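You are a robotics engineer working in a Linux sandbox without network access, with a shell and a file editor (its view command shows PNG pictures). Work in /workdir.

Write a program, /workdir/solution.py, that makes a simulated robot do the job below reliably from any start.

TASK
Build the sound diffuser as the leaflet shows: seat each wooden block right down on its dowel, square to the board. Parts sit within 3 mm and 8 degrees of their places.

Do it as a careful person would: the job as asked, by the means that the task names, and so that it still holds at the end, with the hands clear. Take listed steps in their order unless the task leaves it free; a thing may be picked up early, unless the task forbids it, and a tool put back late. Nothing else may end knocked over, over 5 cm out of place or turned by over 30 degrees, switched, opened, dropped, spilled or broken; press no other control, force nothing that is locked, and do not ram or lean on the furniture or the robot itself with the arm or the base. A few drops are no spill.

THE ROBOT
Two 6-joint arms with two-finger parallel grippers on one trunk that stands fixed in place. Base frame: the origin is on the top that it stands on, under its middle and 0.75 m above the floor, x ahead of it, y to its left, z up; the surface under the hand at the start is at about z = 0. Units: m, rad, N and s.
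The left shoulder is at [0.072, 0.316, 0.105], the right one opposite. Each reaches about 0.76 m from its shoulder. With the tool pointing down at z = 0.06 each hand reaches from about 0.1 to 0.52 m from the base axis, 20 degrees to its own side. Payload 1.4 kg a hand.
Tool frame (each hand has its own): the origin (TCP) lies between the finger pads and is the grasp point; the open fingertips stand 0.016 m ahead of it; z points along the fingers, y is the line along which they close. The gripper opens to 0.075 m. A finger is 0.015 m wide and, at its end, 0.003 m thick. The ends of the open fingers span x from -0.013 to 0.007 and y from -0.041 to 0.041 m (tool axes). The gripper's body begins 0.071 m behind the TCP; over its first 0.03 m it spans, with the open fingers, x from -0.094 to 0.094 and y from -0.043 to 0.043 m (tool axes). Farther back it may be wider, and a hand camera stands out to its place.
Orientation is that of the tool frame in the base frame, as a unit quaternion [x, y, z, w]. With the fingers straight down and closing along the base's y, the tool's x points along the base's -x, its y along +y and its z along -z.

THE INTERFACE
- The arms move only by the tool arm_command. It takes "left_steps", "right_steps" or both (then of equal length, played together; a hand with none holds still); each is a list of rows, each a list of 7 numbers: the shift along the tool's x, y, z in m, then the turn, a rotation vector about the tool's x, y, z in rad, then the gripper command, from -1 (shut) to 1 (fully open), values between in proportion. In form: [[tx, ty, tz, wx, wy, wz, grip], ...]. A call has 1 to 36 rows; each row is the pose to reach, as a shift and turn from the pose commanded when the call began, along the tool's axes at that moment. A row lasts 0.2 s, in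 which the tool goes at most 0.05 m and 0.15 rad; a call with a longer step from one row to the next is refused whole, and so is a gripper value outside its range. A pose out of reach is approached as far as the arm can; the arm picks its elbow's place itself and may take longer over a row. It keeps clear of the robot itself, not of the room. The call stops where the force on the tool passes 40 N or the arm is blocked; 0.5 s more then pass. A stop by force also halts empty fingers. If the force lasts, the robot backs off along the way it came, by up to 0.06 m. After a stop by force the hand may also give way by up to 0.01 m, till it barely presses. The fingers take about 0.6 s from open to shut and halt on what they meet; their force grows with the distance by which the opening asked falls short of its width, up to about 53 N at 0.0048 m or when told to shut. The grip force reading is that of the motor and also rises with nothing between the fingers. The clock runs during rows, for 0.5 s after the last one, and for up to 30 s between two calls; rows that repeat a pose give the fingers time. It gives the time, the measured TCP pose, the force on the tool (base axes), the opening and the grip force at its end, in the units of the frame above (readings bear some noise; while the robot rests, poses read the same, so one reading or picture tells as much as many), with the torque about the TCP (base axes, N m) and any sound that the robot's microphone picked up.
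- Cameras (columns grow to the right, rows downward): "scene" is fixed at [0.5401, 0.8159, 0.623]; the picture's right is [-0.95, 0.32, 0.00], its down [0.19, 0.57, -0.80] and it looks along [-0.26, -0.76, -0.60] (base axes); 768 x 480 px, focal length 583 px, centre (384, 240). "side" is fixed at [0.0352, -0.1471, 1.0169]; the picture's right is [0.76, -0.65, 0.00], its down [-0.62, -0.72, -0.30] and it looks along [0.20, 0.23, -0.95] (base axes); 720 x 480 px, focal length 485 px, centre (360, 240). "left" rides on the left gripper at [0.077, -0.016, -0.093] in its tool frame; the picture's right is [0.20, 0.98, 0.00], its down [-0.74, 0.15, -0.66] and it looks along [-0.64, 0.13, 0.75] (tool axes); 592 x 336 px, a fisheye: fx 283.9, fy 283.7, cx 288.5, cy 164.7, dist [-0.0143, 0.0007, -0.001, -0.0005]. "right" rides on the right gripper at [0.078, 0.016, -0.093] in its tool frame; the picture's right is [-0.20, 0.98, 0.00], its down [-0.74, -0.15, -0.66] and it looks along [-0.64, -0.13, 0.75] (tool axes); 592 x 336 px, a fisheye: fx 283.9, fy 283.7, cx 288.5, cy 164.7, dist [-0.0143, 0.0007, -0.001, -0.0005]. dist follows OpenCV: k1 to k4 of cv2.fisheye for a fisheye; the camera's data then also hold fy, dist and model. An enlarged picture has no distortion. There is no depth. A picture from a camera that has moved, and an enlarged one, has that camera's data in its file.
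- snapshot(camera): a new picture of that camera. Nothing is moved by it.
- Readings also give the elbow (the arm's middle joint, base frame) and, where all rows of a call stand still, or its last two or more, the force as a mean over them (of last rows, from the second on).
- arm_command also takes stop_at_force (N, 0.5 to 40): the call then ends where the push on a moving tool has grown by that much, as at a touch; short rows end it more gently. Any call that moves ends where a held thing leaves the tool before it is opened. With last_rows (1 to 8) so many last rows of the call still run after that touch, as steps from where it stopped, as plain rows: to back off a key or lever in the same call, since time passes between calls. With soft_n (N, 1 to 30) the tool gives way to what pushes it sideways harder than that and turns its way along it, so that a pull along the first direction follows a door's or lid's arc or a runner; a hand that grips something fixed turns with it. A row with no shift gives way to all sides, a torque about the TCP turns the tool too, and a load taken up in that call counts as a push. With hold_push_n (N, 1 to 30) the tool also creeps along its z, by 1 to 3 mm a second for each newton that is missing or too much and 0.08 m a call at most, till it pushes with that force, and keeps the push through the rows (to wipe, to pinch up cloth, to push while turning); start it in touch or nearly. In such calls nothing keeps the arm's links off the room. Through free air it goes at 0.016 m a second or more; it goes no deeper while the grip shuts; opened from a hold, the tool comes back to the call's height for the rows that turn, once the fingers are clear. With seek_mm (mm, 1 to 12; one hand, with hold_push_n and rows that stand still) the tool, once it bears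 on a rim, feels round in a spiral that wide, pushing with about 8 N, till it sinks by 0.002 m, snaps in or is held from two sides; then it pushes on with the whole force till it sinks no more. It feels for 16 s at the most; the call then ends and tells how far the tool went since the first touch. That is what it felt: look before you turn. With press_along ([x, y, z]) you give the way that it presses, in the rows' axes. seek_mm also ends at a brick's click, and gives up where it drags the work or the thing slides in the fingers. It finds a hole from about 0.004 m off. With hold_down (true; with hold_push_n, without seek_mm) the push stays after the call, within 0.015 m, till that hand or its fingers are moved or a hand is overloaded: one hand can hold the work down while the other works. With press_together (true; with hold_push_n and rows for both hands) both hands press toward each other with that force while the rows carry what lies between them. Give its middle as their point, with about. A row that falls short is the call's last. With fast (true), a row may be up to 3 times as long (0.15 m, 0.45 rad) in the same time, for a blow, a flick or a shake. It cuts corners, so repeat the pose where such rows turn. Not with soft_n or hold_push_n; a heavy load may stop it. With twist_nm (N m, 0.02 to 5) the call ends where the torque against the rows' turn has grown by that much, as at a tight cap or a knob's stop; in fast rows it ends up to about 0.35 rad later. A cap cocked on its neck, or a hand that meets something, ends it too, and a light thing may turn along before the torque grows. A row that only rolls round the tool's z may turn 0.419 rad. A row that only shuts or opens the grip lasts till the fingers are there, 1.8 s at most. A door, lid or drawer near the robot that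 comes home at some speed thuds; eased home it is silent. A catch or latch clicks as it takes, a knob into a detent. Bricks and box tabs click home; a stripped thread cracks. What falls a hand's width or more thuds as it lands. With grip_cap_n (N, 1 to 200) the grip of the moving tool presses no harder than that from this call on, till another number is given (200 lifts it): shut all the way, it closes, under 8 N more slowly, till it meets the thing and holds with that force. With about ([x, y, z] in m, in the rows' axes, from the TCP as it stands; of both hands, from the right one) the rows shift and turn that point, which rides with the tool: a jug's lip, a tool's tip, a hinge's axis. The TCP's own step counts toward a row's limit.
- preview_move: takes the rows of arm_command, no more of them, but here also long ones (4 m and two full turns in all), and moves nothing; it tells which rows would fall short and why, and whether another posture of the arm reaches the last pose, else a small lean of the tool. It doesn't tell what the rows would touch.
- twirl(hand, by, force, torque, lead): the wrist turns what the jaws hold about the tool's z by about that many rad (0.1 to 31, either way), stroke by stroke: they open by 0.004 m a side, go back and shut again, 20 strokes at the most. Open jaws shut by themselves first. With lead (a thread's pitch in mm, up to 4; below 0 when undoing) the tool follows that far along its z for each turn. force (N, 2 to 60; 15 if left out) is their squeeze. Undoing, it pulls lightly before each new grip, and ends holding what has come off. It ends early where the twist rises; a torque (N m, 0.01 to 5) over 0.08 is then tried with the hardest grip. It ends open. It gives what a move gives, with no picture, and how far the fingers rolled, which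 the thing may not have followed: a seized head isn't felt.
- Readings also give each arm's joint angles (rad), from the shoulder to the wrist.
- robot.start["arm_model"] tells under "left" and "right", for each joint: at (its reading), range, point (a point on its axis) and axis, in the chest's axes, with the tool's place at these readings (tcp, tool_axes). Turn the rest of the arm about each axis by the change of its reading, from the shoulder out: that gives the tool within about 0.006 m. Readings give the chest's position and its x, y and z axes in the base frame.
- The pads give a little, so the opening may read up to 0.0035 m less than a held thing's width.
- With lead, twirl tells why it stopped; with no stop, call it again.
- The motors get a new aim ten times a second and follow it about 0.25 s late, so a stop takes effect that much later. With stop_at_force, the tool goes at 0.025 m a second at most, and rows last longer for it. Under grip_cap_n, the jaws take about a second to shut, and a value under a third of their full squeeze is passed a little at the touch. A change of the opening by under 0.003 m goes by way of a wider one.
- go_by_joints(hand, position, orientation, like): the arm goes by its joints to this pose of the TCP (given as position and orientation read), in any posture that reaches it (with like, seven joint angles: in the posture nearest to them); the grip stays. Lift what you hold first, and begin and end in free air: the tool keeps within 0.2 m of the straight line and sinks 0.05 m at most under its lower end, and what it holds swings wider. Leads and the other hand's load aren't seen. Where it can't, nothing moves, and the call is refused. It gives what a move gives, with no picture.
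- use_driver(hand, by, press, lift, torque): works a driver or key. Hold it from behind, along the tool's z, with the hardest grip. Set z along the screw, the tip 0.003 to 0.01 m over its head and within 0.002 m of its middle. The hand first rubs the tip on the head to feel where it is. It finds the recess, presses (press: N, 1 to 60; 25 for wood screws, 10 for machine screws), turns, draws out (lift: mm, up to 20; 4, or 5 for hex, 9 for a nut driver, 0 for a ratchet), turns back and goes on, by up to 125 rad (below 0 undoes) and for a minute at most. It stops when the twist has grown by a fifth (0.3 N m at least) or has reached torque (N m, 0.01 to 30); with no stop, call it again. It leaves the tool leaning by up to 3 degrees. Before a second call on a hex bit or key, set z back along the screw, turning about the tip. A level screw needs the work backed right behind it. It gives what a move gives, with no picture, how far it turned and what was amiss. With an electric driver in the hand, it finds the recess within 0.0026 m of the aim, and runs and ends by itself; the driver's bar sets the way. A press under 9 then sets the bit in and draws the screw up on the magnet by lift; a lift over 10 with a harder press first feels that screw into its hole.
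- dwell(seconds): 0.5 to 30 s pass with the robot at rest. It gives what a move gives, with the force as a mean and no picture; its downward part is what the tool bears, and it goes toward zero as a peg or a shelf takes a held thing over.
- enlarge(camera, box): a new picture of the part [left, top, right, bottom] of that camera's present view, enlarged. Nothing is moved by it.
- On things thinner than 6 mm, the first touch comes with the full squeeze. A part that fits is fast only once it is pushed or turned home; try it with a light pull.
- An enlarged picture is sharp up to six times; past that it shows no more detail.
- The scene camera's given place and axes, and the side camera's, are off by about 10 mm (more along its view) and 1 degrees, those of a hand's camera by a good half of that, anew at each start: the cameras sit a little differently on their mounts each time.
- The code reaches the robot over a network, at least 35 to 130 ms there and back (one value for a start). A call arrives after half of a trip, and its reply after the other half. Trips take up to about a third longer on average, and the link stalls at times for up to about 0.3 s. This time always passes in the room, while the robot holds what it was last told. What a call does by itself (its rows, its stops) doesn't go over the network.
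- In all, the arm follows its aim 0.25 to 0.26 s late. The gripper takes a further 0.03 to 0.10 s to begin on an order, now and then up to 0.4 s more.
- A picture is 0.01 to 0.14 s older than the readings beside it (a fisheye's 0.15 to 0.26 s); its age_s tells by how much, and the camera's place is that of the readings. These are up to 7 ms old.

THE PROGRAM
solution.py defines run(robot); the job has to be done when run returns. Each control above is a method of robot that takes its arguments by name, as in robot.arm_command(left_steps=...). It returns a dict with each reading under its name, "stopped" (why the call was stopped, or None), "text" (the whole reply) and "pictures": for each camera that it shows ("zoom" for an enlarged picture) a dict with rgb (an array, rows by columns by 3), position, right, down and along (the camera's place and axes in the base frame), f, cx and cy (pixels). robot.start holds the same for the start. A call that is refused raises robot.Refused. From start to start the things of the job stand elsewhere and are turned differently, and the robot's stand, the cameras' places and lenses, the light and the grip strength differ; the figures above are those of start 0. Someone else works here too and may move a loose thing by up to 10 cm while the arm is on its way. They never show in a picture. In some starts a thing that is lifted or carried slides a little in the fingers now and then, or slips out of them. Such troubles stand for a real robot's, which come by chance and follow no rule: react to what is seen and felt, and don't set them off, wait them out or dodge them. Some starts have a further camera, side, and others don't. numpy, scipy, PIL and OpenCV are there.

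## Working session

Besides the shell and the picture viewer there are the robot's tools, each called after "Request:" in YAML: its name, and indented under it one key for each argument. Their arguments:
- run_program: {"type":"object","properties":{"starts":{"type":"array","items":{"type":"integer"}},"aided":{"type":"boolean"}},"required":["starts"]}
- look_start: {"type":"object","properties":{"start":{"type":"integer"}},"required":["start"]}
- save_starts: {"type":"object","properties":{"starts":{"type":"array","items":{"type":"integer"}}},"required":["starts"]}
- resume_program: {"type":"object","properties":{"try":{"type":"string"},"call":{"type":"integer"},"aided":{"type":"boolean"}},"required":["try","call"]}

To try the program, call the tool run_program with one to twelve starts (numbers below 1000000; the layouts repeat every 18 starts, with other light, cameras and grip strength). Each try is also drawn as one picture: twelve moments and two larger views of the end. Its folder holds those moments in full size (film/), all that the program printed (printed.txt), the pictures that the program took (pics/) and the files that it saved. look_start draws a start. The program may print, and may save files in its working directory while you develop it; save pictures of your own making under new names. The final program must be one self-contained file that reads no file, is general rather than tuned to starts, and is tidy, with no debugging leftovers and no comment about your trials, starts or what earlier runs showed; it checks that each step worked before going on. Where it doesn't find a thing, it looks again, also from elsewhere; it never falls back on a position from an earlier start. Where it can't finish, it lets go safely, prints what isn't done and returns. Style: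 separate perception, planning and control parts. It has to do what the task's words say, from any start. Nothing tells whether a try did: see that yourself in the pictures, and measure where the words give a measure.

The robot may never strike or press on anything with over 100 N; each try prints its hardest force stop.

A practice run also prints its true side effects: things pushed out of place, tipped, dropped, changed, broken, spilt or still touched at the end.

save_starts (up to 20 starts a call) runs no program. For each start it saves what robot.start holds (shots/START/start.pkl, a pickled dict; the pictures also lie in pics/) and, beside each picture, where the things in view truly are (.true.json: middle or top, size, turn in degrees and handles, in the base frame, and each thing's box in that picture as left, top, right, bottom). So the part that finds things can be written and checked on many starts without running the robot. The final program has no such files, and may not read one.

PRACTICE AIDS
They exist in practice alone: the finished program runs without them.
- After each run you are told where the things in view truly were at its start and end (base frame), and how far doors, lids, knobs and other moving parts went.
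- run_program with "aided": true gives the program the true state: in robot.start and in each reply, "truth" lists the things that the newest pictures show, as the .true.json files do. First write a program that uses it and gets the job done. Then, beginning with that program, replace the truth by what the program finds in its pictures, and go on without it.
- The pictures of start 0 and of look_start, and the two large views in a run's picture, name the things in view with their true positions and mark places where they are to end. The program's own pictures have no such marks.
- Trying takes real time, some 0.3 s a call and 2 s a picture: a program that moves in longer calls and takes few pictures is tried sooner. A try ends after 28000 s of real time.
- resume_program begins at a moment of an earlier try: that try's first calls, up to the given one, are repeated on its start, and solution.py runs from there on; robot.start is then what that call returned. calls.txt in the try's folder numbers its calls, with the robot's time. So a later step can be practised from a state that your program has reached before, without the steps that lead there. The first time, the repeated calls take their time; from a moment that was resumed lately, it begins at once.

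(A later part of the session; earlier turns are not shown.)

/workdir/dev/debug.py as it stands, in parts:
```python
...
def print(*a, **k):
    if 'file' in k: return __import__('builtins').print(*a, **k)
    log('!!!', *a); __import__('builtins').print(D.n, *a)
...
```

Request:
run_program:
  starts: [18,20,22,23,25,27,29,35]
  aided: true

```text
start 18: the program ran to its end; ended at 836 s after 510 calls; force stops 0; side effects: none; picture: runs/010_start18/film.png
truly, at the start (base frame, m): short wooden block middle [0.13, -0.08, 0.015], turned 28.0 degrees; short wooden block middle [0.15, 0.382, 0.015], turned -58.0 degrees; short wooden block middle [0.231, 0.303, 0.015], turned -74.0 degrees; medium wooden block middle [0.285, 0.007, 0.028], turned -66.0 degrees; medium wooden block middle [0.231, 0.416, 0.028], turned -122.0 degrees; medium wooden block middle [0.338, -0.084, 0.028], turned -79.0 degrees; long wooden block middle [0.158, 0.217, 0.04], turned -13.0 degrees; long wooden block middle [0.45, 0.333, 0.04], turned -109.0 degrees; long wooden block middle [0.272, -0.085, 0.04], turned -51.0 degrees; long wooden block middle [0.356, 0.326, 0.04], turned -102.0 degrees; longest wooden block middle [0.524, 0.417, 0.053], turned -109.0 degrees; longest wooden block middle [0.456, 0.438, 0.053], turned -109.0 degrees; longest wooden block middle [0.401, 0.017, 0.053], turned -98.0 degrees; head grille middle [0.41, -0.285, 0.035], turned -90.0 degrees; body sleeve middle [0.45, -0.195, 0.032], turned -90.0 degrees; transformer can middle [0.28, -0.285, 0.015], turned -90.0 degrees
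truly, at the end (base frame, m): short wooden block middle [0.349, 0.159, 0.033], turned 90.0 degrees; short wooden block middle [0.307, 0.242, 0.033], turned -180.0 degrees; short wooden block middle [0.39, 0.201, 0.033], turned 0.0 degrees; medium wooden block middle [0.432, 0.201, 0.046], turned -90.0 degrees; medium wooden block middle [0.348, 0.242, 0.046], turned -178.0 degrees; medium wooden block middle [0.307, 0.117, 0.046], turned 0.0 degrees; long wooden block middle [0.307, 0.2, 0.058], turned 0.0 degrees; long wooden block middle [0.349, 0.118, 0.058], turned -180.0 degrees; long wooden block middle [0.431, 0.242, 0.058], turned -91.0 degrees; long wooden block middle [0.39, 0.159, 0.058], turned -179.0 degrees; longest wooden block middle [0.348, 0.2, 0.071], turned 180.0 degrees; longest wooden block middle [0.39, 0.117, 0.071], turned 180.0 degrees; longest wooden block middle [0.432, 0.159, 0.071], turned -91.0 degrees; transformer can middle [0.28, -0.285, 0.015], turned -90.0 degrees; microphone chassis on its stand middle [0.38, -0.42, 0.056], turned -90.0 degrees; head grille middle [0.41, -0.285, 0.035], turned -90.0 degrees
137 the medium block is not where it was
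472 the longest block does not go onto its dowel

start 20: the program ran to its end; ended at 720 s after 379 calls; force stops 0; side effects: none; picture: runs/010_start20/film.png
truly, at the start (base frame, m): short wooden block middle [0.217, -0.221, 0.015], turned 116.0 degrees; short wooden block middle [0.169, 0.149, 0.015], turned -89.0 degrees; short wooden block middle [0.236, 0.155, 0.015], turned -106.0 degrees; medium wooden block middle [0.399, -0.214, 0.028], turned -115.0 degrees; medium wooden block middle [0.337, 0.262, 0.028], turned 78.0 degrees; medium wooden block middle [0.449, -0.326, 0.028], turned -101.0 degrees; long wooden block middle [0.174, -0.11, 0.04], turned 23.0 degrees; long wooden block middle [0.455, 0.121, 0.04], turned -117.0 degrees; long wooden block middle [0.338, -0.295, 0.04], turned -34.0 degrees; long wooden block middle [0.343, 0.179, 0.04], turned -76.0 degrees; longest wooden block middle [0.518, 0.21, 0.053], turned -69.0 degrees; longest wooden block middle [0.409, 0.26, 0.053], turned -60.0 degrees; longest wooden block middle [0.468, -0.225, 0.053], turned -177.0 degrees; body sleeve middle [0.45, -0.395, 0.032], turned -90.0 degrees; trim ring middle [0.31, -0.395, 0.005], turned -90.0 degrees; head grille middle [0.41, -0.485, 0.035], turned -90.0 degrees
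truly, at the end (base frame, m): short wooden block middle [0.39, 0.002, 0.033], turned 0.0 degrees; short wooden block middle [0.349, -0.04, 0.033], turned 179.0 degrees; short wooden block middle [0.307, 0.043, 0.033], turned -90.0 degrees; medium wooden block middle [0.431, 0.002, 0.046], turned -91.0 degrees; medium wooden block middle [0.348, 0.043, 0.046], turned 90.0 degrees; medium wooden block middle [0.307, -0.081, 0.046], turned -179.0 degrees; long wooden block middle [0.39, -0.04, 0.058], turned -1.0 degrees; long wooden block middle [0.307, 0.001, 0.058], turned -90.0 degrees; long wooden block middle [0.349, -0.081, 0.058], turned -89.0 degrees; long wooden block middle [0.431, 0.043, 0.058], turned -180.0 degrees; longest wooden block middle [0.349, 0.001, 0.071], turned -90.0 degrees; longest wooden block middle [0.432, -0.04, 0.071], turned -89.0 degrees; longest wooden block middle [0.39, -0.081, 0.071], turned -179.0 degrees; transformer can middle [0.28, -0.485, 0.015], turned -90.0 degrees; trim ring middle [0.31, -0.395, 0.005], turned -90.0 degrees; red tape gun middle [0.164, 0.654, 0.029], turned 10.0 degrees

start 22: the program ran to its end; ended at 688 s after 360 calls; force stops 0; side effects: none; picture: runs/010_start22/film.png
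truly, at the start (base frame, m): short wooden block middle [0.081, -0.089, 0.015], turned 59.0 degrees; short wooden block middle [0.225, 0.313, 0.015], turned -103.0 degrees; short wooden block middle [0.159, 0.213, 0.015], turned -93.0 degrees; medium wooden block middle [0.324, -0.084, 0.028], turned -107.0 degrees; medium wooden block middle [0.406, 0.422, 0.028], turned -44.0 degrees; medium wooden block middle [0.394, -0.169, 0.028], turned -106.0 degrees; long wooden block middle [0.183, -0.04, 0.04], turned 28.0 degrees; long wooden block middle [0.415, 0.238, 0.04], turned -97.0 degrees; long wooden block middle [0.323, -0.219, 0.04], turned -116.0 degrees; long wooden block middle [0.225, 0.164, 0.04], turned -116.0 degrees; longest wooden block middle [0.493, 0.257, 0.053], turned -87.0 degrees; longest wooden block middle [0.342, 0.351, 0.053], turned -65.0 degrees; longest wooden block middle [0.424, -0.095, 0.053], turned -71.0 degrees; body sleeve middle [0.45, -0.295, 0.032], turned -90.0 degrees; head grille middle [0.41, -0.385, 0.035], turned -90.0 degrees; trim ring middle [0.31, -0.295, 0.005], turned -90.0 degrees
truly, at the end (base frame, m): short wooden block middle [0.349, 0.059, 0.033], turned 0.0 degrees; short wooden block middle [0.308, 0.142, 0.033], turned 0.0 degrees; short wooden block middle [0.391, 0.101, 0.033], turned 179.0 degrees; medium wooden block middle [0.432, 0.101, 0.046], turned 0.0 degrees; medium wooden block middle [0.349, 0.142, 0.046], turned 0.0 degrees; medium wooden block middle [0.308, 0.018, 0.046], turned -180.0 degrees; long wooden block middle [0.432, 0.142, 0.058], turned 90.0 degrees; long wooden block middle [0.391, 0.059, 0.058], turned -90.0 degrees; long wooden block middle [0.308, 0.101, 0.058],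 turned -89.0 degrees; long wooden block middle [0.349, 0.018, 0.058], turned 0.0 degrees; longest wooden block middle [0.432, 0.059, 0.071], turned -90.0 degrees; longest wooden block middle [0.349, 0.101, 0.071], turned -90.0 degrees; longest wooden block middle [0.391, 0.018, 0.071], turned -90.0 degrees; transformer can middle [0.28, -0.385, 0.015], turned -90.0 degrees; trim ring middle [0.31, -0.295, 0.005], turned -90.0 degrees; microphone chassis on its stand middle [0.38, -0.52, 0.056], turned -90.0 degrees

start 23: the program ran to its end; ended at 192 s after 85 calls; force stops 0; side effects: none; picture: runs/010_start23/film.png
truly, at the start (base frame, m): short wooden block middle [0.176, -0.185, 0.015], turned -52.0 degrees; short wooden block middle [0.164, 0.315, 0.015], turned -107.0 degrees; short wooden block middle [0.204, 0.177, 0.015], turned 177.0 degrees; medium wooden block middle [0.279, -0.068, 0.028], turned -50.0 degrees; medium wooden block middle [0.372, 0.312, 0.028], turned -91.0 degrees; medium wooden block middle [0.481, -0.204, 0.028], turned -100.0 degrees; long wooden block middle [0.139, -0.023, 0.04], turned 13.0 degrees; long wooden block middle [0.426, 0.222, 0.04], turned -67.0 degrees; long wooden block middle [0.287, -0.174, 0.04], turned 10.0 degrees; long wooden block middle [0.335, 0.22, 0.04], turned -72.0 degrees; longest wooden block middle [0.494, 0.24, 0.053], turned 71.0 degrees; longest wooden block middle [0.434, 0.339, 0.053], turned 176.0 degrees; longest wooden block middle [0.462, -0.068, 0.053], turned 13.0 degrees; body sleeve middle [0.45, -0.295, 0.032], turned -90.0 degrees; head grille middle [0.41, -0.385, 0.035], turned -90.0 degrees; trim ring middle [0.31, -0.295, 0.005], turned -90.0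 degrees
truly, at the end (base frame, m): short wooden block middle [0.176, -0.185, 0.015], turned -52.0 degrees; short wooden block middle [0.164, 0.315, 0.015], turned -107.0 degrees; short wooden block middle [0.204, 0.177, 0.015], turned 177.0 degrees; medium wooden block middle [0.279, -0.068, 0.028], turned -50.0 degrees; medium wooden block middle [0.372, 0.312, 0.028], turned -91.0 degrees; medium wooden block middle [0.481, -0.204, 0.028], turned -100.0 degrees; long wooden block middle [0.139, -0.023, 0.04], turned 13.0 degrees; long wooden block middle [0.426, 0.222, 0.04], turned -67.0 degrees; long wooden block middle [0.287, -0.174, 0.04], turned 10.0 degrees; long wooden block middle [0.335, 0.22, 0.04], turned -72.0 degrees; longest wooden block middle [0.494, 0.24, 0.053], turned 71.0 degrees; longest wooden block middle [0.434, 0.339, 0.053], turned 176.0 degrees; longest wooden block middle [0.462, -0.068, 0.053], turned 13.0 degrees; transformer can middle [0.28, -0.385, 0.015], turned -90.0 degrees; microphone chassis on its stand middle [0.38, -0.52, 0.056], turned -90.0 degrees; trim ring middle [0.31, -0.295, 0.005], turned -90.0 degrees
45 the left arm was stopped on its way: out of reach
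46 the left arm was stopped on its way: out of reach
47 the left arm was stopped on its way: out of reach
48 the left arm was stopped on its way: out of reach
49 the left arm was stopped on its way: out of reach
50 the left arm was stopped on its way: out of reach
51 the left arm was stopped on its way: out of reach
52 the left arm was stopped on its way: out of reach
53 the left arm was stopped on its way: out of reach
54 the left arm was stopped on its way: out of reach
55 the left arm was stopped on its way: out of reach
56 the left arm was stopped on its way: out of reach
57 the left arm was stopped on its way: out of reach
58 the left arm was stopped on its way: out of reach
59 the left arm was stopped on its way: out of reach
60 the left arm was stopped on its way: out of reach
61 the left arm was stopped on its way: out of reach
62 the left arm was stopped on its way: out of reach
63 the left arm was stopped on its way: out of reach
64 the left arm was stopped on its way: out of reach
65 the left arm was stopped on its way: out of reach
66 the left arm was stopped on its way: out of reach
67 the left arm was stopped on its way: out of reach
68 the left arm was stopped on its way: out of reach
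69 the left arm was stopped on its way: out of reach
70 the left arm was stopped on its way: out of reach
71 the left arm was stopped on its way: out of reach
72 the left arm was stopped on its way: out of reach
73 the left arm was stopped on its way: out of reach
74 the left arm was stopped on its way: out of reach
75 the left arm was stopped on its way: out of reach
76 the left arm was stopped on its way: out of reach
77 the left arm was stopped on its way: out of reach
78 the left arm was stopped on its way: out of reach
79 the left arm was stopped on its way: out of reach
80 the left arm was stopped on its way: out of reach
81 the left arm was stopped on its way: out of reach
82 the left arm was stopped on its way: out of reach
83 the left arm was stopped on its way: out of reach
84 the left arm was stopped on its way: out of reach

start 25: the program ran to its end; ended at 567 s after 314 calls; force stops 0; side effects: none; picture: runs/010_start25/film.png
truly, at the start (base frame, m): short wooden block middle [0.171, -0.08, 0.015], turned -66.0 degrees; short wooden block middle [0.168, 0.403, 0.015], turned -95.0 degrees; short wooden block middle [0.246, 0.395, 0.015], turned -104.0 degrees; medium wooden block middle [0.27, 0.037, 0.028], turned -79.0 degrees; medium wooden block middle [0.333, 0.529, 0.028], turned -106.0 degrees; medium wooden block middle [0.356, 0.0, 0.028], turned 116.0 degrees; long wooden block middle [0.177, 0.062, 0.04], turned -53.0 degrees; long wooden block middle [0.455, 0.38, 0.04], turned -88.0 degrees; long wooden block middle [0.3, -0.072, 0.04], turned -118.0 degrees; long wooden block middle [0.328, 0.326, 0.04], turned -72.0 degrees; longest wooden block middle [0.537, 0.412, 0.053], turned -71.0 degrees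; longest wooden block middle [0.341, 0.414, 0.053], turned -101.0 degrees; longest wooden block middle [0.443, 0.037, 0.053], turned 117.0 degrees; head grille middle [0.41, -0.285, 0.035], turned -90.0 degrees; body sleeve middle [0.45, -0.195, 0.032], turned -90.0 degrees; transformer can middle [0.28, -0.285, 0.015], turned -90.0 degrees
truly, at the end (base frame, m): short wooden block middle [0.35, 0.159, 0.033], turned -90.0 degrees; short wooden block middle [0.308, 0.242, 0.033], turned 180.0 degrees; short wooden block middle [0.391, 0.201, 0.033], turned 179.0 degrees; medium wooden block middle [0.349, 0.242, 0.046], turned -90.0 degrees; medium wooden block middle [0.308, 0.118, 0.046], turned -91.0 degrees; medium wooden block middle [0.432, 0.201, 0.046], turned -179.0 degrees; long wooden block middle [0.349, 0.118, 0.058], turned 0.0 degrees; long wooden block middle [0.308, 0.201, 0.058], turned -91.0 degrees; long wooden block middle [0.391, 0.159, 0.058], turned -90.0 degrees; long wooden block middle [0.432, 0.242, 0.058], turned -90.0 degrees; longest wooden block middle [0.35, 0.201, 0.071], turned -90.0 degrees; longest wooden block middle [0.391, 0.118, 0.071], turned -180.0 degrees; longest wooden block middle [0.432, 0.159, 0.071], turned -180.0 degrees; transformer can middle [0.28, -0.285, 0.015], turned -90.0 degrees; microphone chassis on its stand middle [0.38, -0.42, 0.056], turned -90.0 degrees; head grille middle [0.41, -0.285, 0.035], turned -90.0 degrees

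start 27: the program ran to its end; ended at 659 s after 359 calls; force stops 0; side effects: none; picture: runs/010_start27/film.png
truly, at the start (base frame, m): short wooden block middle [0.169, -0.141, 0.015], turned 166.0 degrees; short wooden block middle [0.345, 0.301, 0.015], turned -50.0 degrees; short wooden block middle [0.225, 0.324, 0.015], turned -74.0 degrees; medium wooden block middle [0.234, 0.032, 0.028], turned -99.0 degrees; medium wooden block middle [0.338, 0.375, 0.028], turned 19.0 degrees; medium wooden block middle [0.369, -0.122, 0.028], turned -59.0 degrees; long wooden block middle [0.138, 0.082, 0.04], turned -32.0 degrees; long wooden block middle [0.419, 0.316, 0.04], turned -86.0 degrees; long wooden block middle [0.255, -0.06, 0.04], turned 164.0 degrees; long wooden block middle [0.211, 0.202, 0.04], turned -87.0 degrees; longest wooden block middle [0.502, 0.342, 0.053], turned -168.0 degrees; longest wooden block middle [0.507, 0.405, 0.053], turned 87.0 degrees; longest wooden block middle [0.443, -0.052, 0.053], turned -169.0 degrees; head grille middle [0.41, -0.335, 0.035], turned -90.0 degrees; body sleeve middle [0.45, -0.245, 0.032], turned -90.0 degrees; trim ring middle [0.31, -0.245, 0.005], turned -90.0 degrees
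truly, at the end (base frame, m): short wooden block middle [0.308, 0.192, 0.033], turned -180.0 degrees; short wooden block middle [0.391, 0.151, 0.033], turned 0.0 degrees; short wooden block middle [0.349, 0.109, 0.033], turned -180.0 degrees; medium wooden block middle [0.432, 0.151, 0.046], turned 0.0 degrees; medium wooden block middle [0.349, 0.192, 0.046], turned 0.0 degrees; medium wooden block middle [0.308, 0.067, 0.046], turned -90.0 degrees; long wooden block middle [0.349, 0.068, 0.058], turned 90.0 degrees; long wooden block middle [0.308, 0.151, 0.058], turned -90.0 degrees; long wooden block middle [0.432, 0.192, 0.058], turned -90.0 degrees; long wooden block middle [0.391, 0.109, 0.058], turned -90.0 degrees; longest wooden block middle [0.432, 0.109, 0.071], turned 180.0 degrees; longest wooden block middle [0.35, 0.151, 0.071], turned 90.0 degrees; longest wooden block middle [0.391, 0.068, 0.071], turned -90.0 degrees; transformer can middle [0.28, -0.335, 0.015], turned -90.0 degrees; microphone chassis on its stand middle [0.38, -0.47, 0.056], turned -90.0 degrees; head grille middle [0.41, -0.335, 0.035], turned -90.0 degrees

start 29: the program ran to its end; ended at 769 s after 432 calls; force stops 0; side effects: none; picture: runs/010_start29/film.png
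truly, at the start (base frame, m): short wooden block middle [0.159, -0.136, 0.015], turned 143.0 degrees; short wooden block middle [0.15, 0.27, 0.015], turned -44.0 degrees; short wooden block middle [0.251, 0.227, 0.015], turned -116.0 degrees; medium wooden block middle [0.209, -0.039, 0.028], turned -96.0 degrees; medium wooden block middle [0.174, 0.367, 0.028], turned 139.0 degrees; medium wooden block middle [0.435, -0.171, 0.028], turned -111.0 degrees; long wooden block middle [0.198, 0.041, 0.04], turned 37.0 degrees; long wooden block middle [0.447, 0.278, 0.04], turned -82.0 degrees; long wooden block middle [0.241, -0.208, 0.04], turned 160.0 degrees; long wooden block middle [0.377, 0.219, 0.04], turned -103.0 degrees; longest wooden block middle [0.514, 0.279, 0.053], turned -108.0 degrees; longest wooden block middle [0.475, 0.389, 0.053], turned 77.0 degrees; longest wooden block middle [0.415, -0.064, 0.053], turned 165.0 degrees; body sleeve middle [0.45, -0.295, 0.032], turned -90.0 degrees; head grille middle [0.41, -0.385, 0.035], turned -90.0 degrees; trim ring middle [0.31, -0.295, 0.005], turned -90.0 degrees
truly, at the end (base frame, m): short wooden block middle [0.308, 0.142, 0.033], turned -180.0 degrees; short wooden block middle [0.391, 0.101, 0.033], turned 180.0 degrees; short wooden block middle [0.349, 0.059, 0.033], turned 90.0 degrees; medium wooden block middle [0.432, 0.101, 0.046], turned 0.0 degrees; medium wooden block middle [0.349, 0.142, 0.046], turned 180.0 degrees; medium wooden block middle [0.308, 0.018, 0.046], turned 180.0 degrees; long wooden block middle [0.391, 0.059, 0.058], turned 180.0 degrees; long wooden block middle [0.349, 0.018, 0.058], turned -90.0 degrees; long wooden block middle [0.308, 0.101, 0.058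], turned 179.0 degrees; long wooden block middle [0.432, 0.142, 0.058], turned -90.0 degrees; longest wooden block middle [0.432, 0.059, 0.071], turned -90.0 degrees; longest wooden block middle [0.349, 0.101, 0.071], turned -1.0 degrees; longest wooden block middle [0.391, 0.018, 0.071], turned 90.0 degrees; transformer can middle [0.28, -0.385, 0.015], turned -90.0 degrees; microphone chassis on its stand middle [0.38, -0.52, 0.056], turned -90.0 degrees; trim ring middle [0.31, -0.295, 0.005], turned -90.0 degrees
393 the longest block does not go onto its dowel

start 35: the program ran to its end; ended at 796 s after 402 calls; force stops 0; side effects: none; picture: runs/010_start35/film.png
truly, at the start (base frame, m): short wooden block middle [0.35, -0.249, 0.015], turned -86.0 degrees; short wooden block middle [0.262, 0.264, 0.015], turned -44.0 degrees; short wooden block middle [0.159, 0.119, 0.015], turned -112.0 degrees; medium wooden block middle [0.231, -0.188, 0.028], turned -70.0 degrees; medium wooden block middle [0.329, 0.255, 0.028], turned -85.0 degrees; medium wooden block middle [0.449, -0.313, 0.028], turned -73.0 degrees; long wooden block middle [0.137, -0.03, 0.04], turned -95.0 degrees; long wooden block middle [0.424, 0.15, 0.04], turned -75.0 degrees; long wooden block middle [0.28, -0.264, 0.04], turned 87.0 degrees; long wooden block middle [0.351, 0.141, 0.04], turned -77.0 degrees; longest wooden block middle [0.495, 0.195, 0.053], turned -102.0 degrees; longest wooden block middle [0.426, 0.216, 0.053], turned -66.0 degrees; longest wooden block middle [0.414, -0.209, 0.053], turned -60.0 degrees; body sleeve middle [0.45, -0.395, 0.032], turned -90.0 degrees; trim ring middle [0.31, -0.395, 0.005], turned -90.0 degrees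; head grille middle [0.41, -0.485, 0.035], turned -90.0 degrees
truly, at the end (base frame, m): short wooden block middle [0.308, 0.042, 0.033], turned -90.0 degrees; short wooden block middle [0.391, 0.001, 0.033], turned -90.0 degrees; short wooden block middle [0.349, -0.041, 0.033], turned 179.0 degrees; medium wooden block middle [0.308, -0.082, 0.046], turned -90.0 degrees; medium wooden block middle [0.349, 0.042, 0.046], turned -90.0 degrees; medium wooden block middle [0.433, 0.001, 0.046], turned -90.0 degrees; long wooden block middle [0.391, -0.041, 0.058], turned -180.0 degrees; long wooden block middle [0.308, 0.001, 0.058], turned 0.0 degrees; long wooden block middle [0.349, -0.082, 0.058], turned 0.0 degrees; long wooden block middle [0.432, 0.042, 0.058], turned 180.0 degrees; longest wooden block middle [0.349, 0.001, 0.071], turned -90.0 degrees; longest wooden block middle [0.432, -0.041, 0.071], turned -90.0 degrees; longest wooden block middle [0.391, -0.082, 0.071], turned -90.0 degrees; transformer can middle [0.28, -0.485, 0.015], turned -90.0 degrees; trim ring middle [0.31, -0.395, 0.005], turned -90.0 degrees; red tape gun middle [0.164, 0.654, 0.029], turned 10.0 degrees
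43 the short block is not where it was
148 the medium block left the right hand
```

```bash
cd /workdir && head -12 runs/010_start23/log.txt; python3 - <<'EOF'
import pickle
s,rec=pickle.load(open('runs/010_start23/rec.pkl','rb'))
for n in (44,45):
    print(rec[n][0],len(rec[n][1].get('left_steps',[]))); print(rec[n][2]['text'][:900]); print(rec[n][2]['stopped'])
print(s['arm_model']['left']['range'])
EOF
echo; grep -n -A40 '^\[13[5-9]' runs/010_start35/log.txt | cut -c1-220 | head -60
```

```text
[44 119s] board [378.9  80.3   0. ] yaw 0.36 blocks 13 missing [] fixed ['side']
[44 119s] left mount [ -1.3   0.2 -11.6] joints [-0.1  0.2 -0.4  1.1  0.  -0.3 -0.2  0.2 -1.3  0.9] base [ 9.5 -1.3 -1.8] tool [-0.4 -0.4  0.6]
[44 119s] right mount [ 5.1  6.5 -9.7] joints [ 0.4 -0.1  0.1  1.4  1.6  1.2  0.1 -0.3 -1.   0.1] base [17.2 -1.3 -2.2] tool [-0.4  0.2 -0.2]
[44 119s] === TAKE left short [170.8 314.7   0. ] [  0.  -0. -17.] tilt 0 to (1, 1) strain 0.7 heading 0
[45 152s] !!! the left arm was stopped on its way: out of reach
[45 152s] === TAKE left short [170.8 314.7   0. ] [  0.  -0. -17.] tilt 0 to (1, 1) strain 0.7 heading 0
[46 153s] !!! the left arm was stopped on its way: out of reach
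[46 153s] === TAKE left short [170.8 314.7   0. ] [  0.  -0. -17.] tilt 0 to (1, 1) strain 0.7 heading 0
[47 154s] !!! the left arm was stopped on its way: out of reach
[47 154s] === TAKE left short [170.8 314.7   0. ] [  0.  -0. -17.] tilt 0 to (1, 1) strain 0.7 heading 0
[48 154s] !!! the left arm was stopped on its way: out of reach
[48 154s] === TAKE left short [170.8 314.7   0. ] [  0.  -0. -17.] tilt 0 to (1, 1) strain 0.7 heading 0
arm_command 14
time: 151.7
left_position: [0.1674, 0.3208, 0.0865]
left_orientation: [-0.588, 0.808, -0.003, 0.016]
left_force: [-0.2, 2.4, 1.1]
left_torque: [0.0, 0.0, 0.01]
left_grip_width: 0.058
left_grip_force: 0.0
left_joint angles: [-0.478, -0.576, 0.0, 2.382, 1.304, 1.571, 0.78]
left_elbow: [-0.05, 0.2429, 0.3259]
left hand out of reach, approached as far as the arm can: row 11 (row 11: the arm would meet the robot's body; short by 0.007 m and 0.017 rad)
right_position: [0.1878, -0.4565, 0.2489]
right_orientation: [0.413, 0.862, -0.129, 0.265]
right_force: [0.7, -0.4, 1.3]
right_torque: [0.02, -0.04, 0.0]
right_grip_width: 0.058
right_grip_force: 0.0
right_joint angles: [-0.88, -0.51, 0.0, 1.747, 1.307, 1.583, 0.012]
right_elbow: [-0.0089, -0.2159, 0.3361]
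left joints allow a turn about the tool's z of: [0.873, 0.0]
chest position: [0.0001, -0.0001, 0.105]
chest axes: [[1.0, 0.0, 0.0], [0.0, 1.0
None
arm_command 4
time: 152.6
left_position: [0.1665, 0.3204, 0.0849]
left_orientation: [-0.591, 0.806, -0.002, 0.015]
left_force: [1.7, 0.6, 1.2]
left_torque: [0.01, 0.02, 0.0]
left_grip_width: 0.058
left_grip_force: 0.1
left_joint angles: [-0.48, -0.578, 0.0, 2.389, 1.3, 1.571, 0.785]
left_elbow: [-0.05, 0.2429, 0.3259]
left hand out of reach, approached as far as the arm can: row 1 (row 1: the arm would meet the robot's body; short by 0.004 m and 0.017 rad)
right_position: [0.1878, -0.4565, 0.2489]
right_orientation: [0.413, 0.862, -0.129, 0.265]
right_force: [0.1, -0.5, 0.1]
right_torque: [0.06, -0.04, 0.0]
right_grip_width: 0.058
right_grip_force: 0.0
right_joint angles: [-0.878, -0.51, 0.0, 1.747, 1.307, 1.583, 0.012]
right_elbow: [-0.0089, -0.2159, 0.3361]
left joints allow a turn about the tool's z of: [0.873, 0.0]
chest position: [0.0001, -0.0001, 0.105]
chest axes: [[1.0, 0.0, 0.0], [0.0, 1.0, 0
None
[[-2.58309, 3.01942], [-1.53589, 2.05949], [0.0, 0.0], [0.03491, 3.05433], [-1.53589, 1.53589], [0.03491, 3.10669], [-2.05949, 2.05949]]

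69:[137 337s] look r ok moved [ 0.7 -0.4 -0.1 -0.  -0.  -0.1]  
70:[137 337s] --- SEATED short@(3, 0) [-0.  -0.   0.5] [ 0.3 -0.   0.1]
71:[138 339s] === TAKE right medium [ 458.4 -311.1   -0. ] [-0.  -0.  16.1] tilt 26 to (0, 1) strain 0.1 heading 0
72-[141 346s] look r ok moved [-1.7  0.7  0.3 -0.2 -0.1  0. ]  
73-[142 348s]    cmd r 5 [ 0.4  0.1 24.5 -0.7  0.1 -0.8] {'stop_at_force': 15} F [0.9 0.4 0.7] w 58.3 
74-[143 348s] look r ok moved [ 0.3 -1.  -0.2  0.  -0.  -0.1]  
75-[144 350s]    cmd r 5 [-1.8  1.2 27.  -0.1  0.1 -0.3] {'stop_at_force': 15} F [ 0.5 -0.4  1.9] w 58.3 
76-[145 350s] look r ok moved [ 0.1  0.   0.2 -0.  -0.1 -0. ]  
77-[147 352s]    load True 63 1.00 change [-0.3  0.   0.2 -0.2  1.3  0. ] vs plan [0.2 0.  0.1 0.  1.4 0.1]
78-[147 352s] look r ok moved [ 0.1 -0.1 -0.   0.   0.  -0. ] medium [ 457.3 -309.9   -0.1] [ 1.3  0.2 17. ] 
79-[148 355s]    cmd r 6 [-10.4  -0.4 -22.7  -0.    0.    0. ] {} F [-0.1 -0.4  0.4] w 0.0 stopped in row 6 (right hand): the held thing left the tool; the commanded pose is now the measured one
80-[148 355s] !!! the medium block left the right hand
81-[155 367s] look r ok moved [ 0.4  0.6 -0.6  0.1  0.1  0.4]  
82-[155 367s] === TAKE right medium [ 456.7 -312.6   -0. ] [-0.   0.  17.8] tilt 26 to (0, 1) strain 0.1 heading 0
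83-[158 377s] look r ok moved [ 0.3 -1.1  0.3 -0.  -0.1 -0.3]  
84-[159 379s]    cmd r 4 [ 1.1  0.7 23.  -0.   0.5 -0.9] {'stop_at_force': 15} F [ 0.5 -0.6  0.1] w 57.6 
85-[160 379s] look r ok moved [-0.   0.1 -0.1  0.   0.   0. ]  
86-[161 381s]    cmd r 5 [-0.9 -0.6 28.5 -0.  -0.1 -0.2] {'stop_at_force': 15} F [ 0.6 -0.5  1. ] w 57.6 
87-[162 381s] look r ok moved [ 0.1  0.1  0.   0.   0.  -0. ]  
88-[164 383s]    load True 62 1.00 change [-0.4 -0.1  0.   0.   1.3 -0.1] vs plan [-0.6 -0.1 -0.   0.1  1.1  0.2]
89-[164 383s] look r ok moved [-0.   0.1 -0.1  0.   0.  -0. ] medium [ 456.3 -313.3    0.2] [ 1.2  0.5 18. ] 
90-[165 385s] --- seat [array([12. ,  0.1, 35.7]), array([ 4. ,  0. , 20.7]), array([ 0. ,  0. , 20.7])]
91-[166 391s]    truth medium wooden block [444.   0.  83.] yaw -89.0 tilt 1
92-[167 391s]    load True 62 1.00 change [-0.   0.1  0.1 -0.   0.  -0.1] vs plan [-0.6 -0.   0.1  0.1  1.1  0.2]
93-[167 391s] look r ok moved [ 0.7  0.2  0.7  0.1 -0.1  0.1] medium@(0, 1) [11.2 -0.9 37. ] [-0.2  0.1  0.5] 
94-[168 393s]    cmd r 6 [14.6  1.4 11.5  0.3  0.2  0.6] {'stop_at_force': 15} F [4.1 1.6 0.7] w 39.1 
95-[170 394s]    load True 46 1.00 change [ 0.1  0.  -0.1  0.   0.   0.1] vs plan [-0.6  0.  -0.   0.1  1.1  0.2]
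96-[170 394s] look r ok moved [ 0.1 -0.  -0.6 -0.1  0.1  0. ] medium@(0, 1) [-0.3 -0.3 20.9] [ 0.  -0.1 -0.5] 
97-[171 398s]    cmd r 15 [10.9  1.2 21.7 -0.2 -0.1 -0.4] {'stop_at_force': 15} F [-0.1  0.3  2.6] w 39.1 
98-[175 402s] look r ok moved [-0.1  0.   0.1 -0.  -0.  -0.1]  
99-[175 402s] --- SEATED medium@(0, 1) [ 0.3 -0.   0. ] [ 0.4 -0.   0.4]
100-[175 402s] === TAKE left medium [336.5 257.6   0. ] [ 0.  -0.   6.1] tilt 18 to (2, 0) strain 0.0 heading 0
101-[179 417s] look l ok moved [-0.6  1.4 -0.5  0.1  0.2  0.1]  
102-[180 419s]    cmd l 4 [-1.4 -1.5 22.   0.3 -0.2  0.9] {'stop_at_force': 15} F [-1.5 -0.3  1.1] w 58.3 
103-[181 419s] look l ok moved [-0.5 -0.6 -0.1  0.  -0.1 -0.1]  
104-[182 421s]    cmd l 5 [-0.2 -2.9 28.7  0.2  0.  -0.3] {'stop_at_force': 15} F [-0.6  0.2  1.4] w 58.3 
105-[183 421s] look l ok moved [ 0.3 -0.3 -0.2  0.   0.   0. ]  
106-[185 423s]    load True 63 1.00 change [-0.3 -0.3 -0.1  0.1  0.3 -0.2] vs plan [-1.  -0.3 -1.8  0.3  0.2  0.5]
107-[185 423s] look l ok moved [ 0.3  0.2 -0.1 -0.1  0.   0.1] medium [335.5 255.8   0.1] [0.3 0.2 4.9] 
108-[186 425s] --- seat [array([11.9, 12.1, 35.7]), array([ 4. ,  4. , 20.7]), array([ 0. ,  0. , 20.7])]
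109-[187 430s]    truth medium wooden block [359.  56.  83.] yaw -90.0 tilt 0
110-[188 430s]    load True 63 0.98 change [-0.  -0.   0.1 -0.   0.3 -0.2] vs plan [-1.  -0.3 -1.7  0.3  0.5  0.3]
111-[188 430s] look l ok moved [ 0.8  0.7  1.  -0.1  0.1 -0.1] medium@(2, 0) [ 9.4 12.4 36.7] [ 0.1  0.2 -0.2] 
```

```bash
cd /workdir && awk '/TAKE/{buf=""} {buf=buf"\n"$0} /does not go/{print buf; exit}' runs/010_start18/log.txt | grep -v truth | cut -c1-200; awk '/TAKE/{buf=""} {buf=buf"\n"$0} /does not go/{print buf; exit}' runs/010_start29/log.txt | grep -v truth | cut -c1-200
```

```text
[339 613s] === TAKE left longest [526.9 423.6   0. ] [  0.   -0.  -19.4] tilt 26 to (2, 1) strain 0.1 heading 0
[341 619s] look l ok moved [-0.3 -0.1  0.4 -0.1 -0.1 -0.1]  
[342 621s]    cmd l 5 [ 2.7  0.3 27.8  0.6  0.2  0.1] {'stop_at_force': 15} F [0.1 0.5 1.9] w 58.4 
[343 621s] look l ok moved [ 0.2  0.4 -0.1  0.  -0.1  0. ]  
[344 624s]    cmd l 5 [-1.6 -1.3 27.6  0.2  0.1  0.2] {'stop_at_force': 15} F [-1.1 -0.8  1.4] w 58.4 
[345 624s] look l ok moved [-0.2 -0.1 -0.2 -0.1 -0.1 -0. ]  
[347 625s]    load True 67 1.00 change [ 0.1  0.1 -0.2 -0.1  0.3 -0.1] vs plan [ 1.6  0.1  0.2 -0.3  0.7 -0.2]
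[347 625s] look l ok moved [ 0. -0. -0.  0.  0.  0.] longest [526.4 421.5   0.1] [  0.3  -0.2 -19.5] 
[348 627s] --- seat [array([12. , 12. , 75.7]), array([ 4. ,  4. , 60.7]), array([ 0. ,  0. , 60.7])]
[350 632s]    load True 67 0.76 change [ 0.4 -0.1  0.4  0.3 -0.  -0.2] vs plan [ 2.  -0.   0.6  0.   0.7 -0.4]
[350 632s] look l ok moved [-0.2  0.3  0.2  0.1  0.3  0. ] longest@(2, 1) [10.1 11.7 75.2] [-0.1  0.5 -0.5] 
[351 634s]    cmd l 6 [12.1 -8.5 10.9 -0.6 -0.1 -0.3] {'stop_at_force': 15} F [-0.5  0.7  7.2] w 39.0 
[357 640s]    load True 67 0.58 change [-0.5  0.6 -0.9 -0.6  0.   0.2] vs plan [ 1.5  0.6 -0.3 -0.6  0.7 -0.1]
[357 640s] look l ok moved [ 1.1  1.4  1.4  0.1 -0.2  0.1] longest@(2, 1) [ 4.9  2.5 63.1] [-0.7 -0.8 -0.1] 
[363 646s]    load True 63 0.86 change [ 0.6  0.1 -3.3  0.7  7.9 -0.3] vs plan [ 2.1  0.7 -3.6  0.1  8.6 -0.4]
[363 646s] look l ok moved [ 1.7  0.1  1.8 -0.2 -0.3  0.1] longest@(2, 1) [-6.8 -0.3 64. ] [ 7.4  0.7 -0.2] 
[369 652s]    load True 64 0.61 change [ 0.5  1.2  0.1 -0.8  0.1  0.6] vs plan [ 2.6  1.9 -3.4 -0.8  8.7  0.2]
[369 652s] look l ok moved [ 1.1 -0.6  3.3 -0.2 -0.4  0. ] longest@(2, 1) [ 2.4 -1.4 61.1] [-0.1 -0.7 -0.3] 
[370 655s]    cmd l 13 [27.5  5.3 33.9  0.2  0.5 -0.6] {'stop_at_force': 15} F [-2.9  2.   3.5] w 39.6 stopped in row 6 (left hand): the force on the tool changed by as much as was asked; the commande
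[376 661s]    load True 62 0.74 change [ 3.5 -0.8 -3.6 -0.4  2.3  0.2] vs plan [ 6.1  1.1 -7.  -1.1 11.   0.4]
[376 661s] look l ok moved [-0.8 -0.2 -3.1  0.2  0.3 -0.2] longest@(2, 1) [-4.4 -0.5 63.2] [ 1.7 -0.5  0.2] 
[382 667s]    load True 62 0.81 change [-0.   0.  -0.  -0.5  0.   0.4] vs plan [ 6.1  1.2 -7.  -1.7 11.   0.7]
[382 667s] look l ok moved [-1.3  0.3 -2.2  0.1  0.4  0. ] longest@(2, 1) [-2.7 -0.9 60.3] [ 0.4 -0.5 -0.3] 
[388 673s]    load True 62 0.85 change [ 0. -0.  0.  0.  0. -0.] vs plan [ 6.1  1.2 -7.  -1.7 11.1  0.7]
[388 673s] look l ok moved [-0.8 -0.2 -0.6  0.   0.1 -0.1] longest@(2, 1) [-3.2  0.1 59.2] [ 0.4 -0.2 -0.1] 
[389 676s]    cmd l 12 [19.9  3.2 32.3  0.1 -0.5 -0.2] {'stop_at_force': 15} F [1.8 0.5 1.3] w 39.2 
[394 681s]    load True 43 0.74 change [ 0.  -0.2 -0.1  0.2 -0.1 -0.2] vs plan [ 6.1  0.9 -7.1 -1.4 11.   0.5]
[394 681s] look l ok moved [-0.5 -0.7 -0.9 -0.   0.1 -0.1] longest@(2, 1) [-0.5 -0.1 20.8] [-0.   0.2 -0.2] 
[400 688s]    load True 43 0.72 change [-0.  0.  0. -0. -0.  0.] vs plan [ 6.1  1.  -7.  -1.4 11.   0.5]
[400 688s] look l ok moved [-0.3 -0.6  0.1 -0.   0.  -0.1] longest@(2, 1) [-0.6  0.2 19.9] [0.2 0.1 0.1] 
[405 692s]    load True 43 0.72 change [ 0. -0. -0.  0. -0. -0.] vs plan [ 6.1  0.9 -7.1 -1.4 11.   0.5]
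[405 692s] look l ok moved [-0.1 -0.3  0.  -0.1  0.  -0. ] longest@(2, 1) [-0.6  0.1 20.7] [0.1 0.  0.1] 
[406 696s]    cmd l 15 [14.5  2.  20.  -0.  -0.1  0.1] {'stop_at_force': 15} F [-2.3  1.5  0.1] w 39.3 stopped in row 10 (left hand): the force on the tool changed by as much as was asked; the command
[407 697s]    cmd l 10 [ 9.5  1.3 11.3 -0.2  0.3 -0. ] {'stop_at_force': 15} F [-3.   0.5  0.9] w 39.3 stopped in row 5 (left hand): the force on the tool changed by as much as was asked; the commande
[411 700s]    load True 45 0.78 change [ 0.2  0.2  0.2 -0.1 -0.   0.1] vs plan [ 6.3  1.1 -6.9 -1.5 11.   0.6]
[411 700s] look l ok moved [-0.1 -0.4 -0.2 -0.   0.  -0. ] longest@(2, 1) [ 1.5  0.6 20.6] [-0. -0.  0.] 
[412 704s]    cmd l 15 [14.7  1.6 19.5 -0.  -0.  -0. ] {'stop_at_force': 15} F [-2.9  1.2  0.2] w 39.3 stopped in row 10 (left hand): the force on the tool changed by as much as was asked; the command
[413 705s]    cmd l 10 [ 9.1  2.  11.2 -0.3  0.4  0.2] {'stop_at_force': 15} F [-3.2  1.8  1.3] w 39.3 stopped in row 4 (left hand): the force on the tool changed by as much as was asked; the commande
[419 711s]    load True 43 0.77 change [ 0.1 -0.1 -0.   0.   0.  -0. ] vs plan [ 6.4  1.1 -6.9 -1.5 11.   0.6]
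[419 711s] look l ok moved [ 0.1 -0.   0.3 -0.  -0.   0. ] longest@(2, 1) [ 0.5 -0.  21.5] [-0.7  0.1  0. ] 
[425 717s]    load True 43 0.79 change [-0. -0. -0.  0. -0. -0.] vs plan [ 6.3  1.1 -6.9 -1.4 11.   0.5]
[425 717s] look l ok moved [ 0.3  0.2  0.2 -0.  -0.1  0. ] longest@(2, 1) [-0.1 -0.5 21.3] [-0.3  0.3  0.1] 
[431 723s]    load True 44 0.77 change [-0.1 -0.   0.   0.1 -0.  -0. ] vs plan [ 6.3  1.  -6.9 -1.4 11.   0.5]
[431 723s] look l ok moved [ 0.2  0.3 -0.  -0.  -0.   0.1] longest@(2, 1) [-0.  -0.8 21.1] [-0.3  0.   0.2] 
[432 726s]    cmd l 15 [16.   2.2 19.2  0.1  0.4  0.2] {'stop_at_force': 15} F [-3.7  1.9 -1.1] w 39.2 stopped in row 11 (left hand): the force on the tool changed by as much as was asked; the command
[433 728s]    cmd l 10 [ 9.1  0.6 12.  -0.4  1.   0.5] {'stop_at_force': 15} F [-2.8  1.2  0.3] w 39.2 stopped in row 4 (left hand): the force on the tool changed by as much as was asked; the commande
[439 734s]    load True 45 0.78 change [ 0.1  0.1  0.1 -0.1 -0.   0.1] vs plan [ 6.4  1.2 -6.8 -1.5 10.9  0.6]
[439 734s] look l ok moved [-0.  -0.1 -0.1  0.   0.   0. ] longest@(2, 1) [ 1.6  0.1 21.8] [-0.5  0.1 -0.2] 
[445 740s]    load True 45 0.78 change [ 0. -0. -0.  0.  0. -0.] vs plan [ 6.4  1.1 -6.8 -1.5 10.9  0.6]
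[445 740s] look l ok moved [-0.1 -0.6 -0.1 -0.   0.  -0. ] longest@(2, 1) [ 1.6  1.1 21.3] [-0.4  0.3  0.2] 
[451 746s]    load True 45 0.73 change [-0.  0.  0. -0.  0.  0.] vs plan [ 6.4  1.1 -6.8 -1.5 11.   0.6]
[451 746s] look l ok moved [ 0.1 -0.4  0.3 -0.1 -0.  -0. ] longest@(2, 1) [ 0.9  1.2 21.1] [0.  0.2 0.1] 
[452 750s]    cmd l 15 [16.   2.3 19.5 -0.2  0.   0.1] {'stop_at_force': 15} F [-1.7 -1.4  1.4] w 39.2 stopped in row 12 (left hand): the force on the tool changed by as much as was asked; the command
[453 751s]    cmd l 10 [ 9.7  0.2 11.5 -1.1  1.1  0.3] {'stop_at_force': 15} F [-3.7  0.2 -1.2] w 39.2 stopped in row 5 (left hand): the force on the tool changed by as much as was asked; the commande
[459 757s]    load True 46 0.76 change [ 0.  0. -0. -0. -0.  0.] vs plan [ 6.4  1.2 -6.8 -1.5 10.9  0.6]
[459 757s] look l ok moved [-0.1  0.5 -0.1  0.1 -0.   0. ] longest@(2, 1) [ 1.6 -1.1 21.4] [-0.1  0.2  0.1] 
[465 763s]    load True 47 0.74 change [ 0.  -0.2 -0.   0.2 -0.  -0.1] vs plan [ 6.4  1.  -6.9 -1.3 10.9  0.5]
[465 763s] look l ok moved [ 0.2  0.8 -0.1  0.1 -0.   0.1] longest@(2, 1) [ 0.9 -2.3 21.3] [-0.4  0.3 -0.2] 
[470 768s]    load True 45 0.76 change [-0.1  0.2  0.1 -0.2  0.   0.1] vs plan [ 6.3  1.2 -6.8 -1.5 10.9  0.6]
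[470 768s] look l ok moved [ 0.3  0.4  0.2  0.1 -0.   0.1] longest@(2, 1) [ 0.5 -1.3 20.7] [-0.2 -0.2 -0.2] 
[471 772s]    cmd l 15 [15.4  1.5 19.5  0.1  0.2 -0.2] {'stop_at_force': 15} F [-4.9  1.4 -1. ] w 39.2 stopped in row 11 (left hand): the force on the tool changed by as much as was asked; the command
[472 773s]    cmd l 10 [ 9.6  1.2 11.3  0.1  0.9  0.1] {'stop_at_force': 15} F [-2.3  0.8 -0.7] w 39.2 stopped in row 4 (left hand): the force on the tool changed by as much as was asked; the commande
[472 773s] !!! the longest block does not go onto its dowel

[326 623s] === TAKE left longest [465.  403.2   0. ] [ -0.    0.  -13.4] tilt 18 to (2, 1) strain 0.0 heading 1
[330 637s] look l ok moved [ 0.1  0.7  0.1  0.  -0.   0.1]  
[331 640s]    cmd l 4 [-0.4 -1.7 21.  -0.1  0.2 -0.4] {'stop_at_force': 15} F [1.1 0.1 1.6] w 58.3 
[332 640s] look l ok moved [-0.1  0.1  0.   0.  -0.  -0. ]  
[333 642s]    cmd l 5 [-0.3  0.2 28.2 -0.4 -0.2  0. ] {'stop_at_force': 15} F [-1.1  0.5  1.5] w 58.3 
[334 642s] look l ok moved [ 0.1 -0.1  0.1 -0.  -0.1  0. ]  
[336 643s]    load True 101 0.94 change [ 0.2  0.3 -0.2 -0.6  0.  -0.2] vs plan [ 0.4  0.3 -0.3 -0.2  0.3 -0. ]
[336 643s] look l ok moved [-0.1 -0.1  0.1 -0.   0.  -0. ] longest [464.9 402.7   0.2] [ -0.1  -0.5 -12.7] 
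[337 645s] --- seat [array([11.9, 12.1, 75.7]), array([ 4. ,  4. , 60.7]), array([ 0. ,  0. , 60.7])]
[339 651s]    load True 101 0.82 change [ 0.1 -0.1 -0.1  0.1 -0.   0.1] vs plan [ 0.6  0.2 -0.3 -0.2  0.2  0.1]
[339 651s] look l ok moved [-0.4 -0.   0.2  0.1  0.1 -0. ] longest@(2, 1) [11.6 12.1 76.7] [ 0.  -0.2 -0.2] 
[340 653s]    cmd l 6 [12.5 -7.2 12.9  0.3 -0.1 -0.3] {'stop_at_force': 15} F [ 2.7 -1.5  1.6] w 39.6 
[343 656s]    load True 86 0.98 change [ 2.2 -1.2 -2.2  0.1  1.5 -0.8] vs plan [ 2.8 -1.  -2.5 -0.1  1.7 -0.7]
[343 656s] look l ok moved [ 0.1  0.1  0.1 -0.1 -0.   0. ] longest@(2, 1) [-4.  -1.8 62.4] [1.3 0.3 0.9] 
[349 662s]    load True 85 0.81 change [-0.  -0.1  0.1  0.5 -0.   0.4] vs plan [ 2.7 -1.  -2.4  0.4  1.7 -0.3]
[349 662s] look l ok moved [-0.6 -0.7 -0.1  0.   0.  -0.1] longest@(2, 1) [ 0.6 -0.6 60.5] [-0.   0.5 -0.4] 
[352 664s]    load True 85 0.80 change [ 0.5 -0.5 -0.5  0.   0.2 -0.4] vs plan [ 3.3 -1.5 -2.9  0.4  1.8 -0.7]
[352 664s] look l ok moved [ 0.1  0.2  0.  -0.  -0.   0. ] longest@(2, 1) [-0.6 -1.  61. ] [0.1 0.2 0.5] 
[353 666s]    cmd l 13 [13.7  0.7 38.  -0.  -0.1  0.5] {'stop_at_force': 15} F [-4.9  2.9 -3.7] w 39.2 stopped in row 4 (left hand): the force on the tool changed by as much as was asked; the commande
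[359 672s]    load True 81 0.80 change [-0.3  0.4  0.2  0.2  0.2  0.6] vs plan [ 3.  -1.2 -2.6  0.6  2.1 -0.1]
[359 672s] look l ok moved [-0.   0.2 -0.  -0.   0.   0. ] longest@(2, 1) [-0.4  0.3 60.4] [ 0.2 -0.1 -0.7] 
[360 673s]    cmd l 12 [13.9 -0.2 37.2 -0.1 -0.2 -0.6] {'stop_at_force': 15} F [-3.7  1.7 -2.6] w 39.2 stopped in row 4 (left hand): the force on the tool changed by as much as was asked; the commande
[363 676s]    load True 85 0.94 change [ 2.9 -1.2 -2.3 -0.1  1.8 -0.8] vs plan [ 5.9 -2.3 -5.   0.5  3.9 -0.9]
[363 676s] look l ok moved [ 0.1 -0.1 -0.2 -0.   0.   0. ] longest@(2, 1) [-4.  -1.4 62.3] [1.9 0.1 0.6] 
[366 678s]    load True 65 0.86 change [ 0.3 -0.2 -0.2 -0.   0.   0. ] vs plan [ 6.2 -2.6 -5.2  0.5  3.9 -0.9]
[366 678s] look l ok moved [ 0.2  0.2  0.1 -0.  -0.   0. ] longest@(2, 1) [ 0.9  0.1 60.7] [-0.  -0.1  0. ] 
[367 680s]    cmd l 13 [15.  -0.2 37.2  0.1  0.1  0. ] {'stop_at_force': 15} F [ 1.2 -2.4  1.3] w 39.2 stopped in row 4 (left hand): the force on the tool changed by as much as was asked; the commande
[372 685s]    load True 62 0.90 change [ 0.   0.5 -0.1 -0.3  0.4 -0.1] vs plan [ 6.2 -2.1 -5.3  0.2  4.3 -1. ]
[372 685s] look l ok moved [-0.1 -0.1 -0.1 -0.   0.  -0. ] longest@(2, 1) [-2.   0.6 60.9] [ 0.2 -0.3  0.3] 
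[373 687s]    cmd l 13 [15.4  0.1 37.1  0.4 -0.2  0.1] {'stop_at_force': 15} F [-3.4  2.5 -1.4] w 39.2 stopped in row 5 (left hand): the force on the tool changed by as much as was asked; the commande
[377 690s]    load True 65 0.94 change [ 4.7 -1.1 -3.5  0.3  4.4  0.2] vs plan [10.9 -3.2 -8.9  0.5  8.7 -0.9]
[377 690s] look l ok moved [-0.3 -0.4 -0.   0.   0.  -0.1] longest@(2, 1) [-10.    0.6  62.3] [ 4.7  0.2 -0.2] 
[380 693s]    load True 63 0.95 change [ 2.2 -1.3 -2.5 -0.2  0.5 -0. ] vs plan [ 13.1  -4.5 -11.3   0.3   9.2  -0.9]
[380 693s] look l ok moved [ 0.6  0.7  0.1  0.  -0.1  0.1] longest@(2, 1) [-3.9  0.5 61.9] [ 0.3 -0.3  0.1] 
[382 694s]    load True 64 0.81 change [-0.2 -0.   0.2  0.4 -0.1  0.2] vs plan [ 12.9  -4.5 -11.1   0.7   9.1  -0.7]
[382 694s] look l ok moved [-0.5 -0.7 -0.1 -0.   0.  -0.1] longest@(2, 1) [ 0.9  1.7 60.8] [-0.1 -0.1 -0.1] 
[383 696s]    cmd l 12 [18.9  0.8 35.3 -0.1  0.1 -0.1] {'stop_at_force': 15} F [-2.9  2.6 -2.3] w 39.2 stopped in row 4 (left hand): the force on the tool changed by as much as was asked; the commande
[387 700s]    load True 63 0.90 change [ 1.8  0.5 -1.2 -0.1  3.3 -0. ] vs plan [ 14.7  -4.  -12.3   0.5  12.4  -0.8]
[387 700s] look l ok moved [ 0.2  0.4 -0.1  0.   0.   0. ] longest@(2, 1) [-5.7 -1.2 61.1] [3.5 0.  0.2] 
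[389 701s]    load True 64 0.95 change [-0.2  0.   0.1  0.1 -0.1  0.2] vs plan [ 14.5  -4.  -12.1   0.6  12.3  -0.6]
[389 701s] look l ok moved [ 0.1  0.2 -0.1  0.   0.   0. ] longest@(2, 1) [ 0.3 -0.8 60.4] [-0.4 -0.3 -0.4] 
[392 704s]    load True 86 0.91 change [-2.2  1.3  2.3 -0.2 -0.5  0.3] vs plan [12.3 -2.7 -9.9  0.4 11.8 -0.3]
[392 704s] look l ok moved [-0.4 -0.6  0.1 -0.1  0.  -0.1] longest@(2, 1) [ 3.6 -0.4 59.9] [-0.4 -0.3  0. ] 
[393 706s]    cmd l 12 [22.5  0.5 32.5  0.2  0.4 -0.2] {'stop_at_force': 15} F [-2.3  2.7  1.2] w 39.2 stopped in row 5 (left hand): the force on the tool changed by as much as was asked; the commande
[393 706s] !!! the longest block does not go onto its dowel
```

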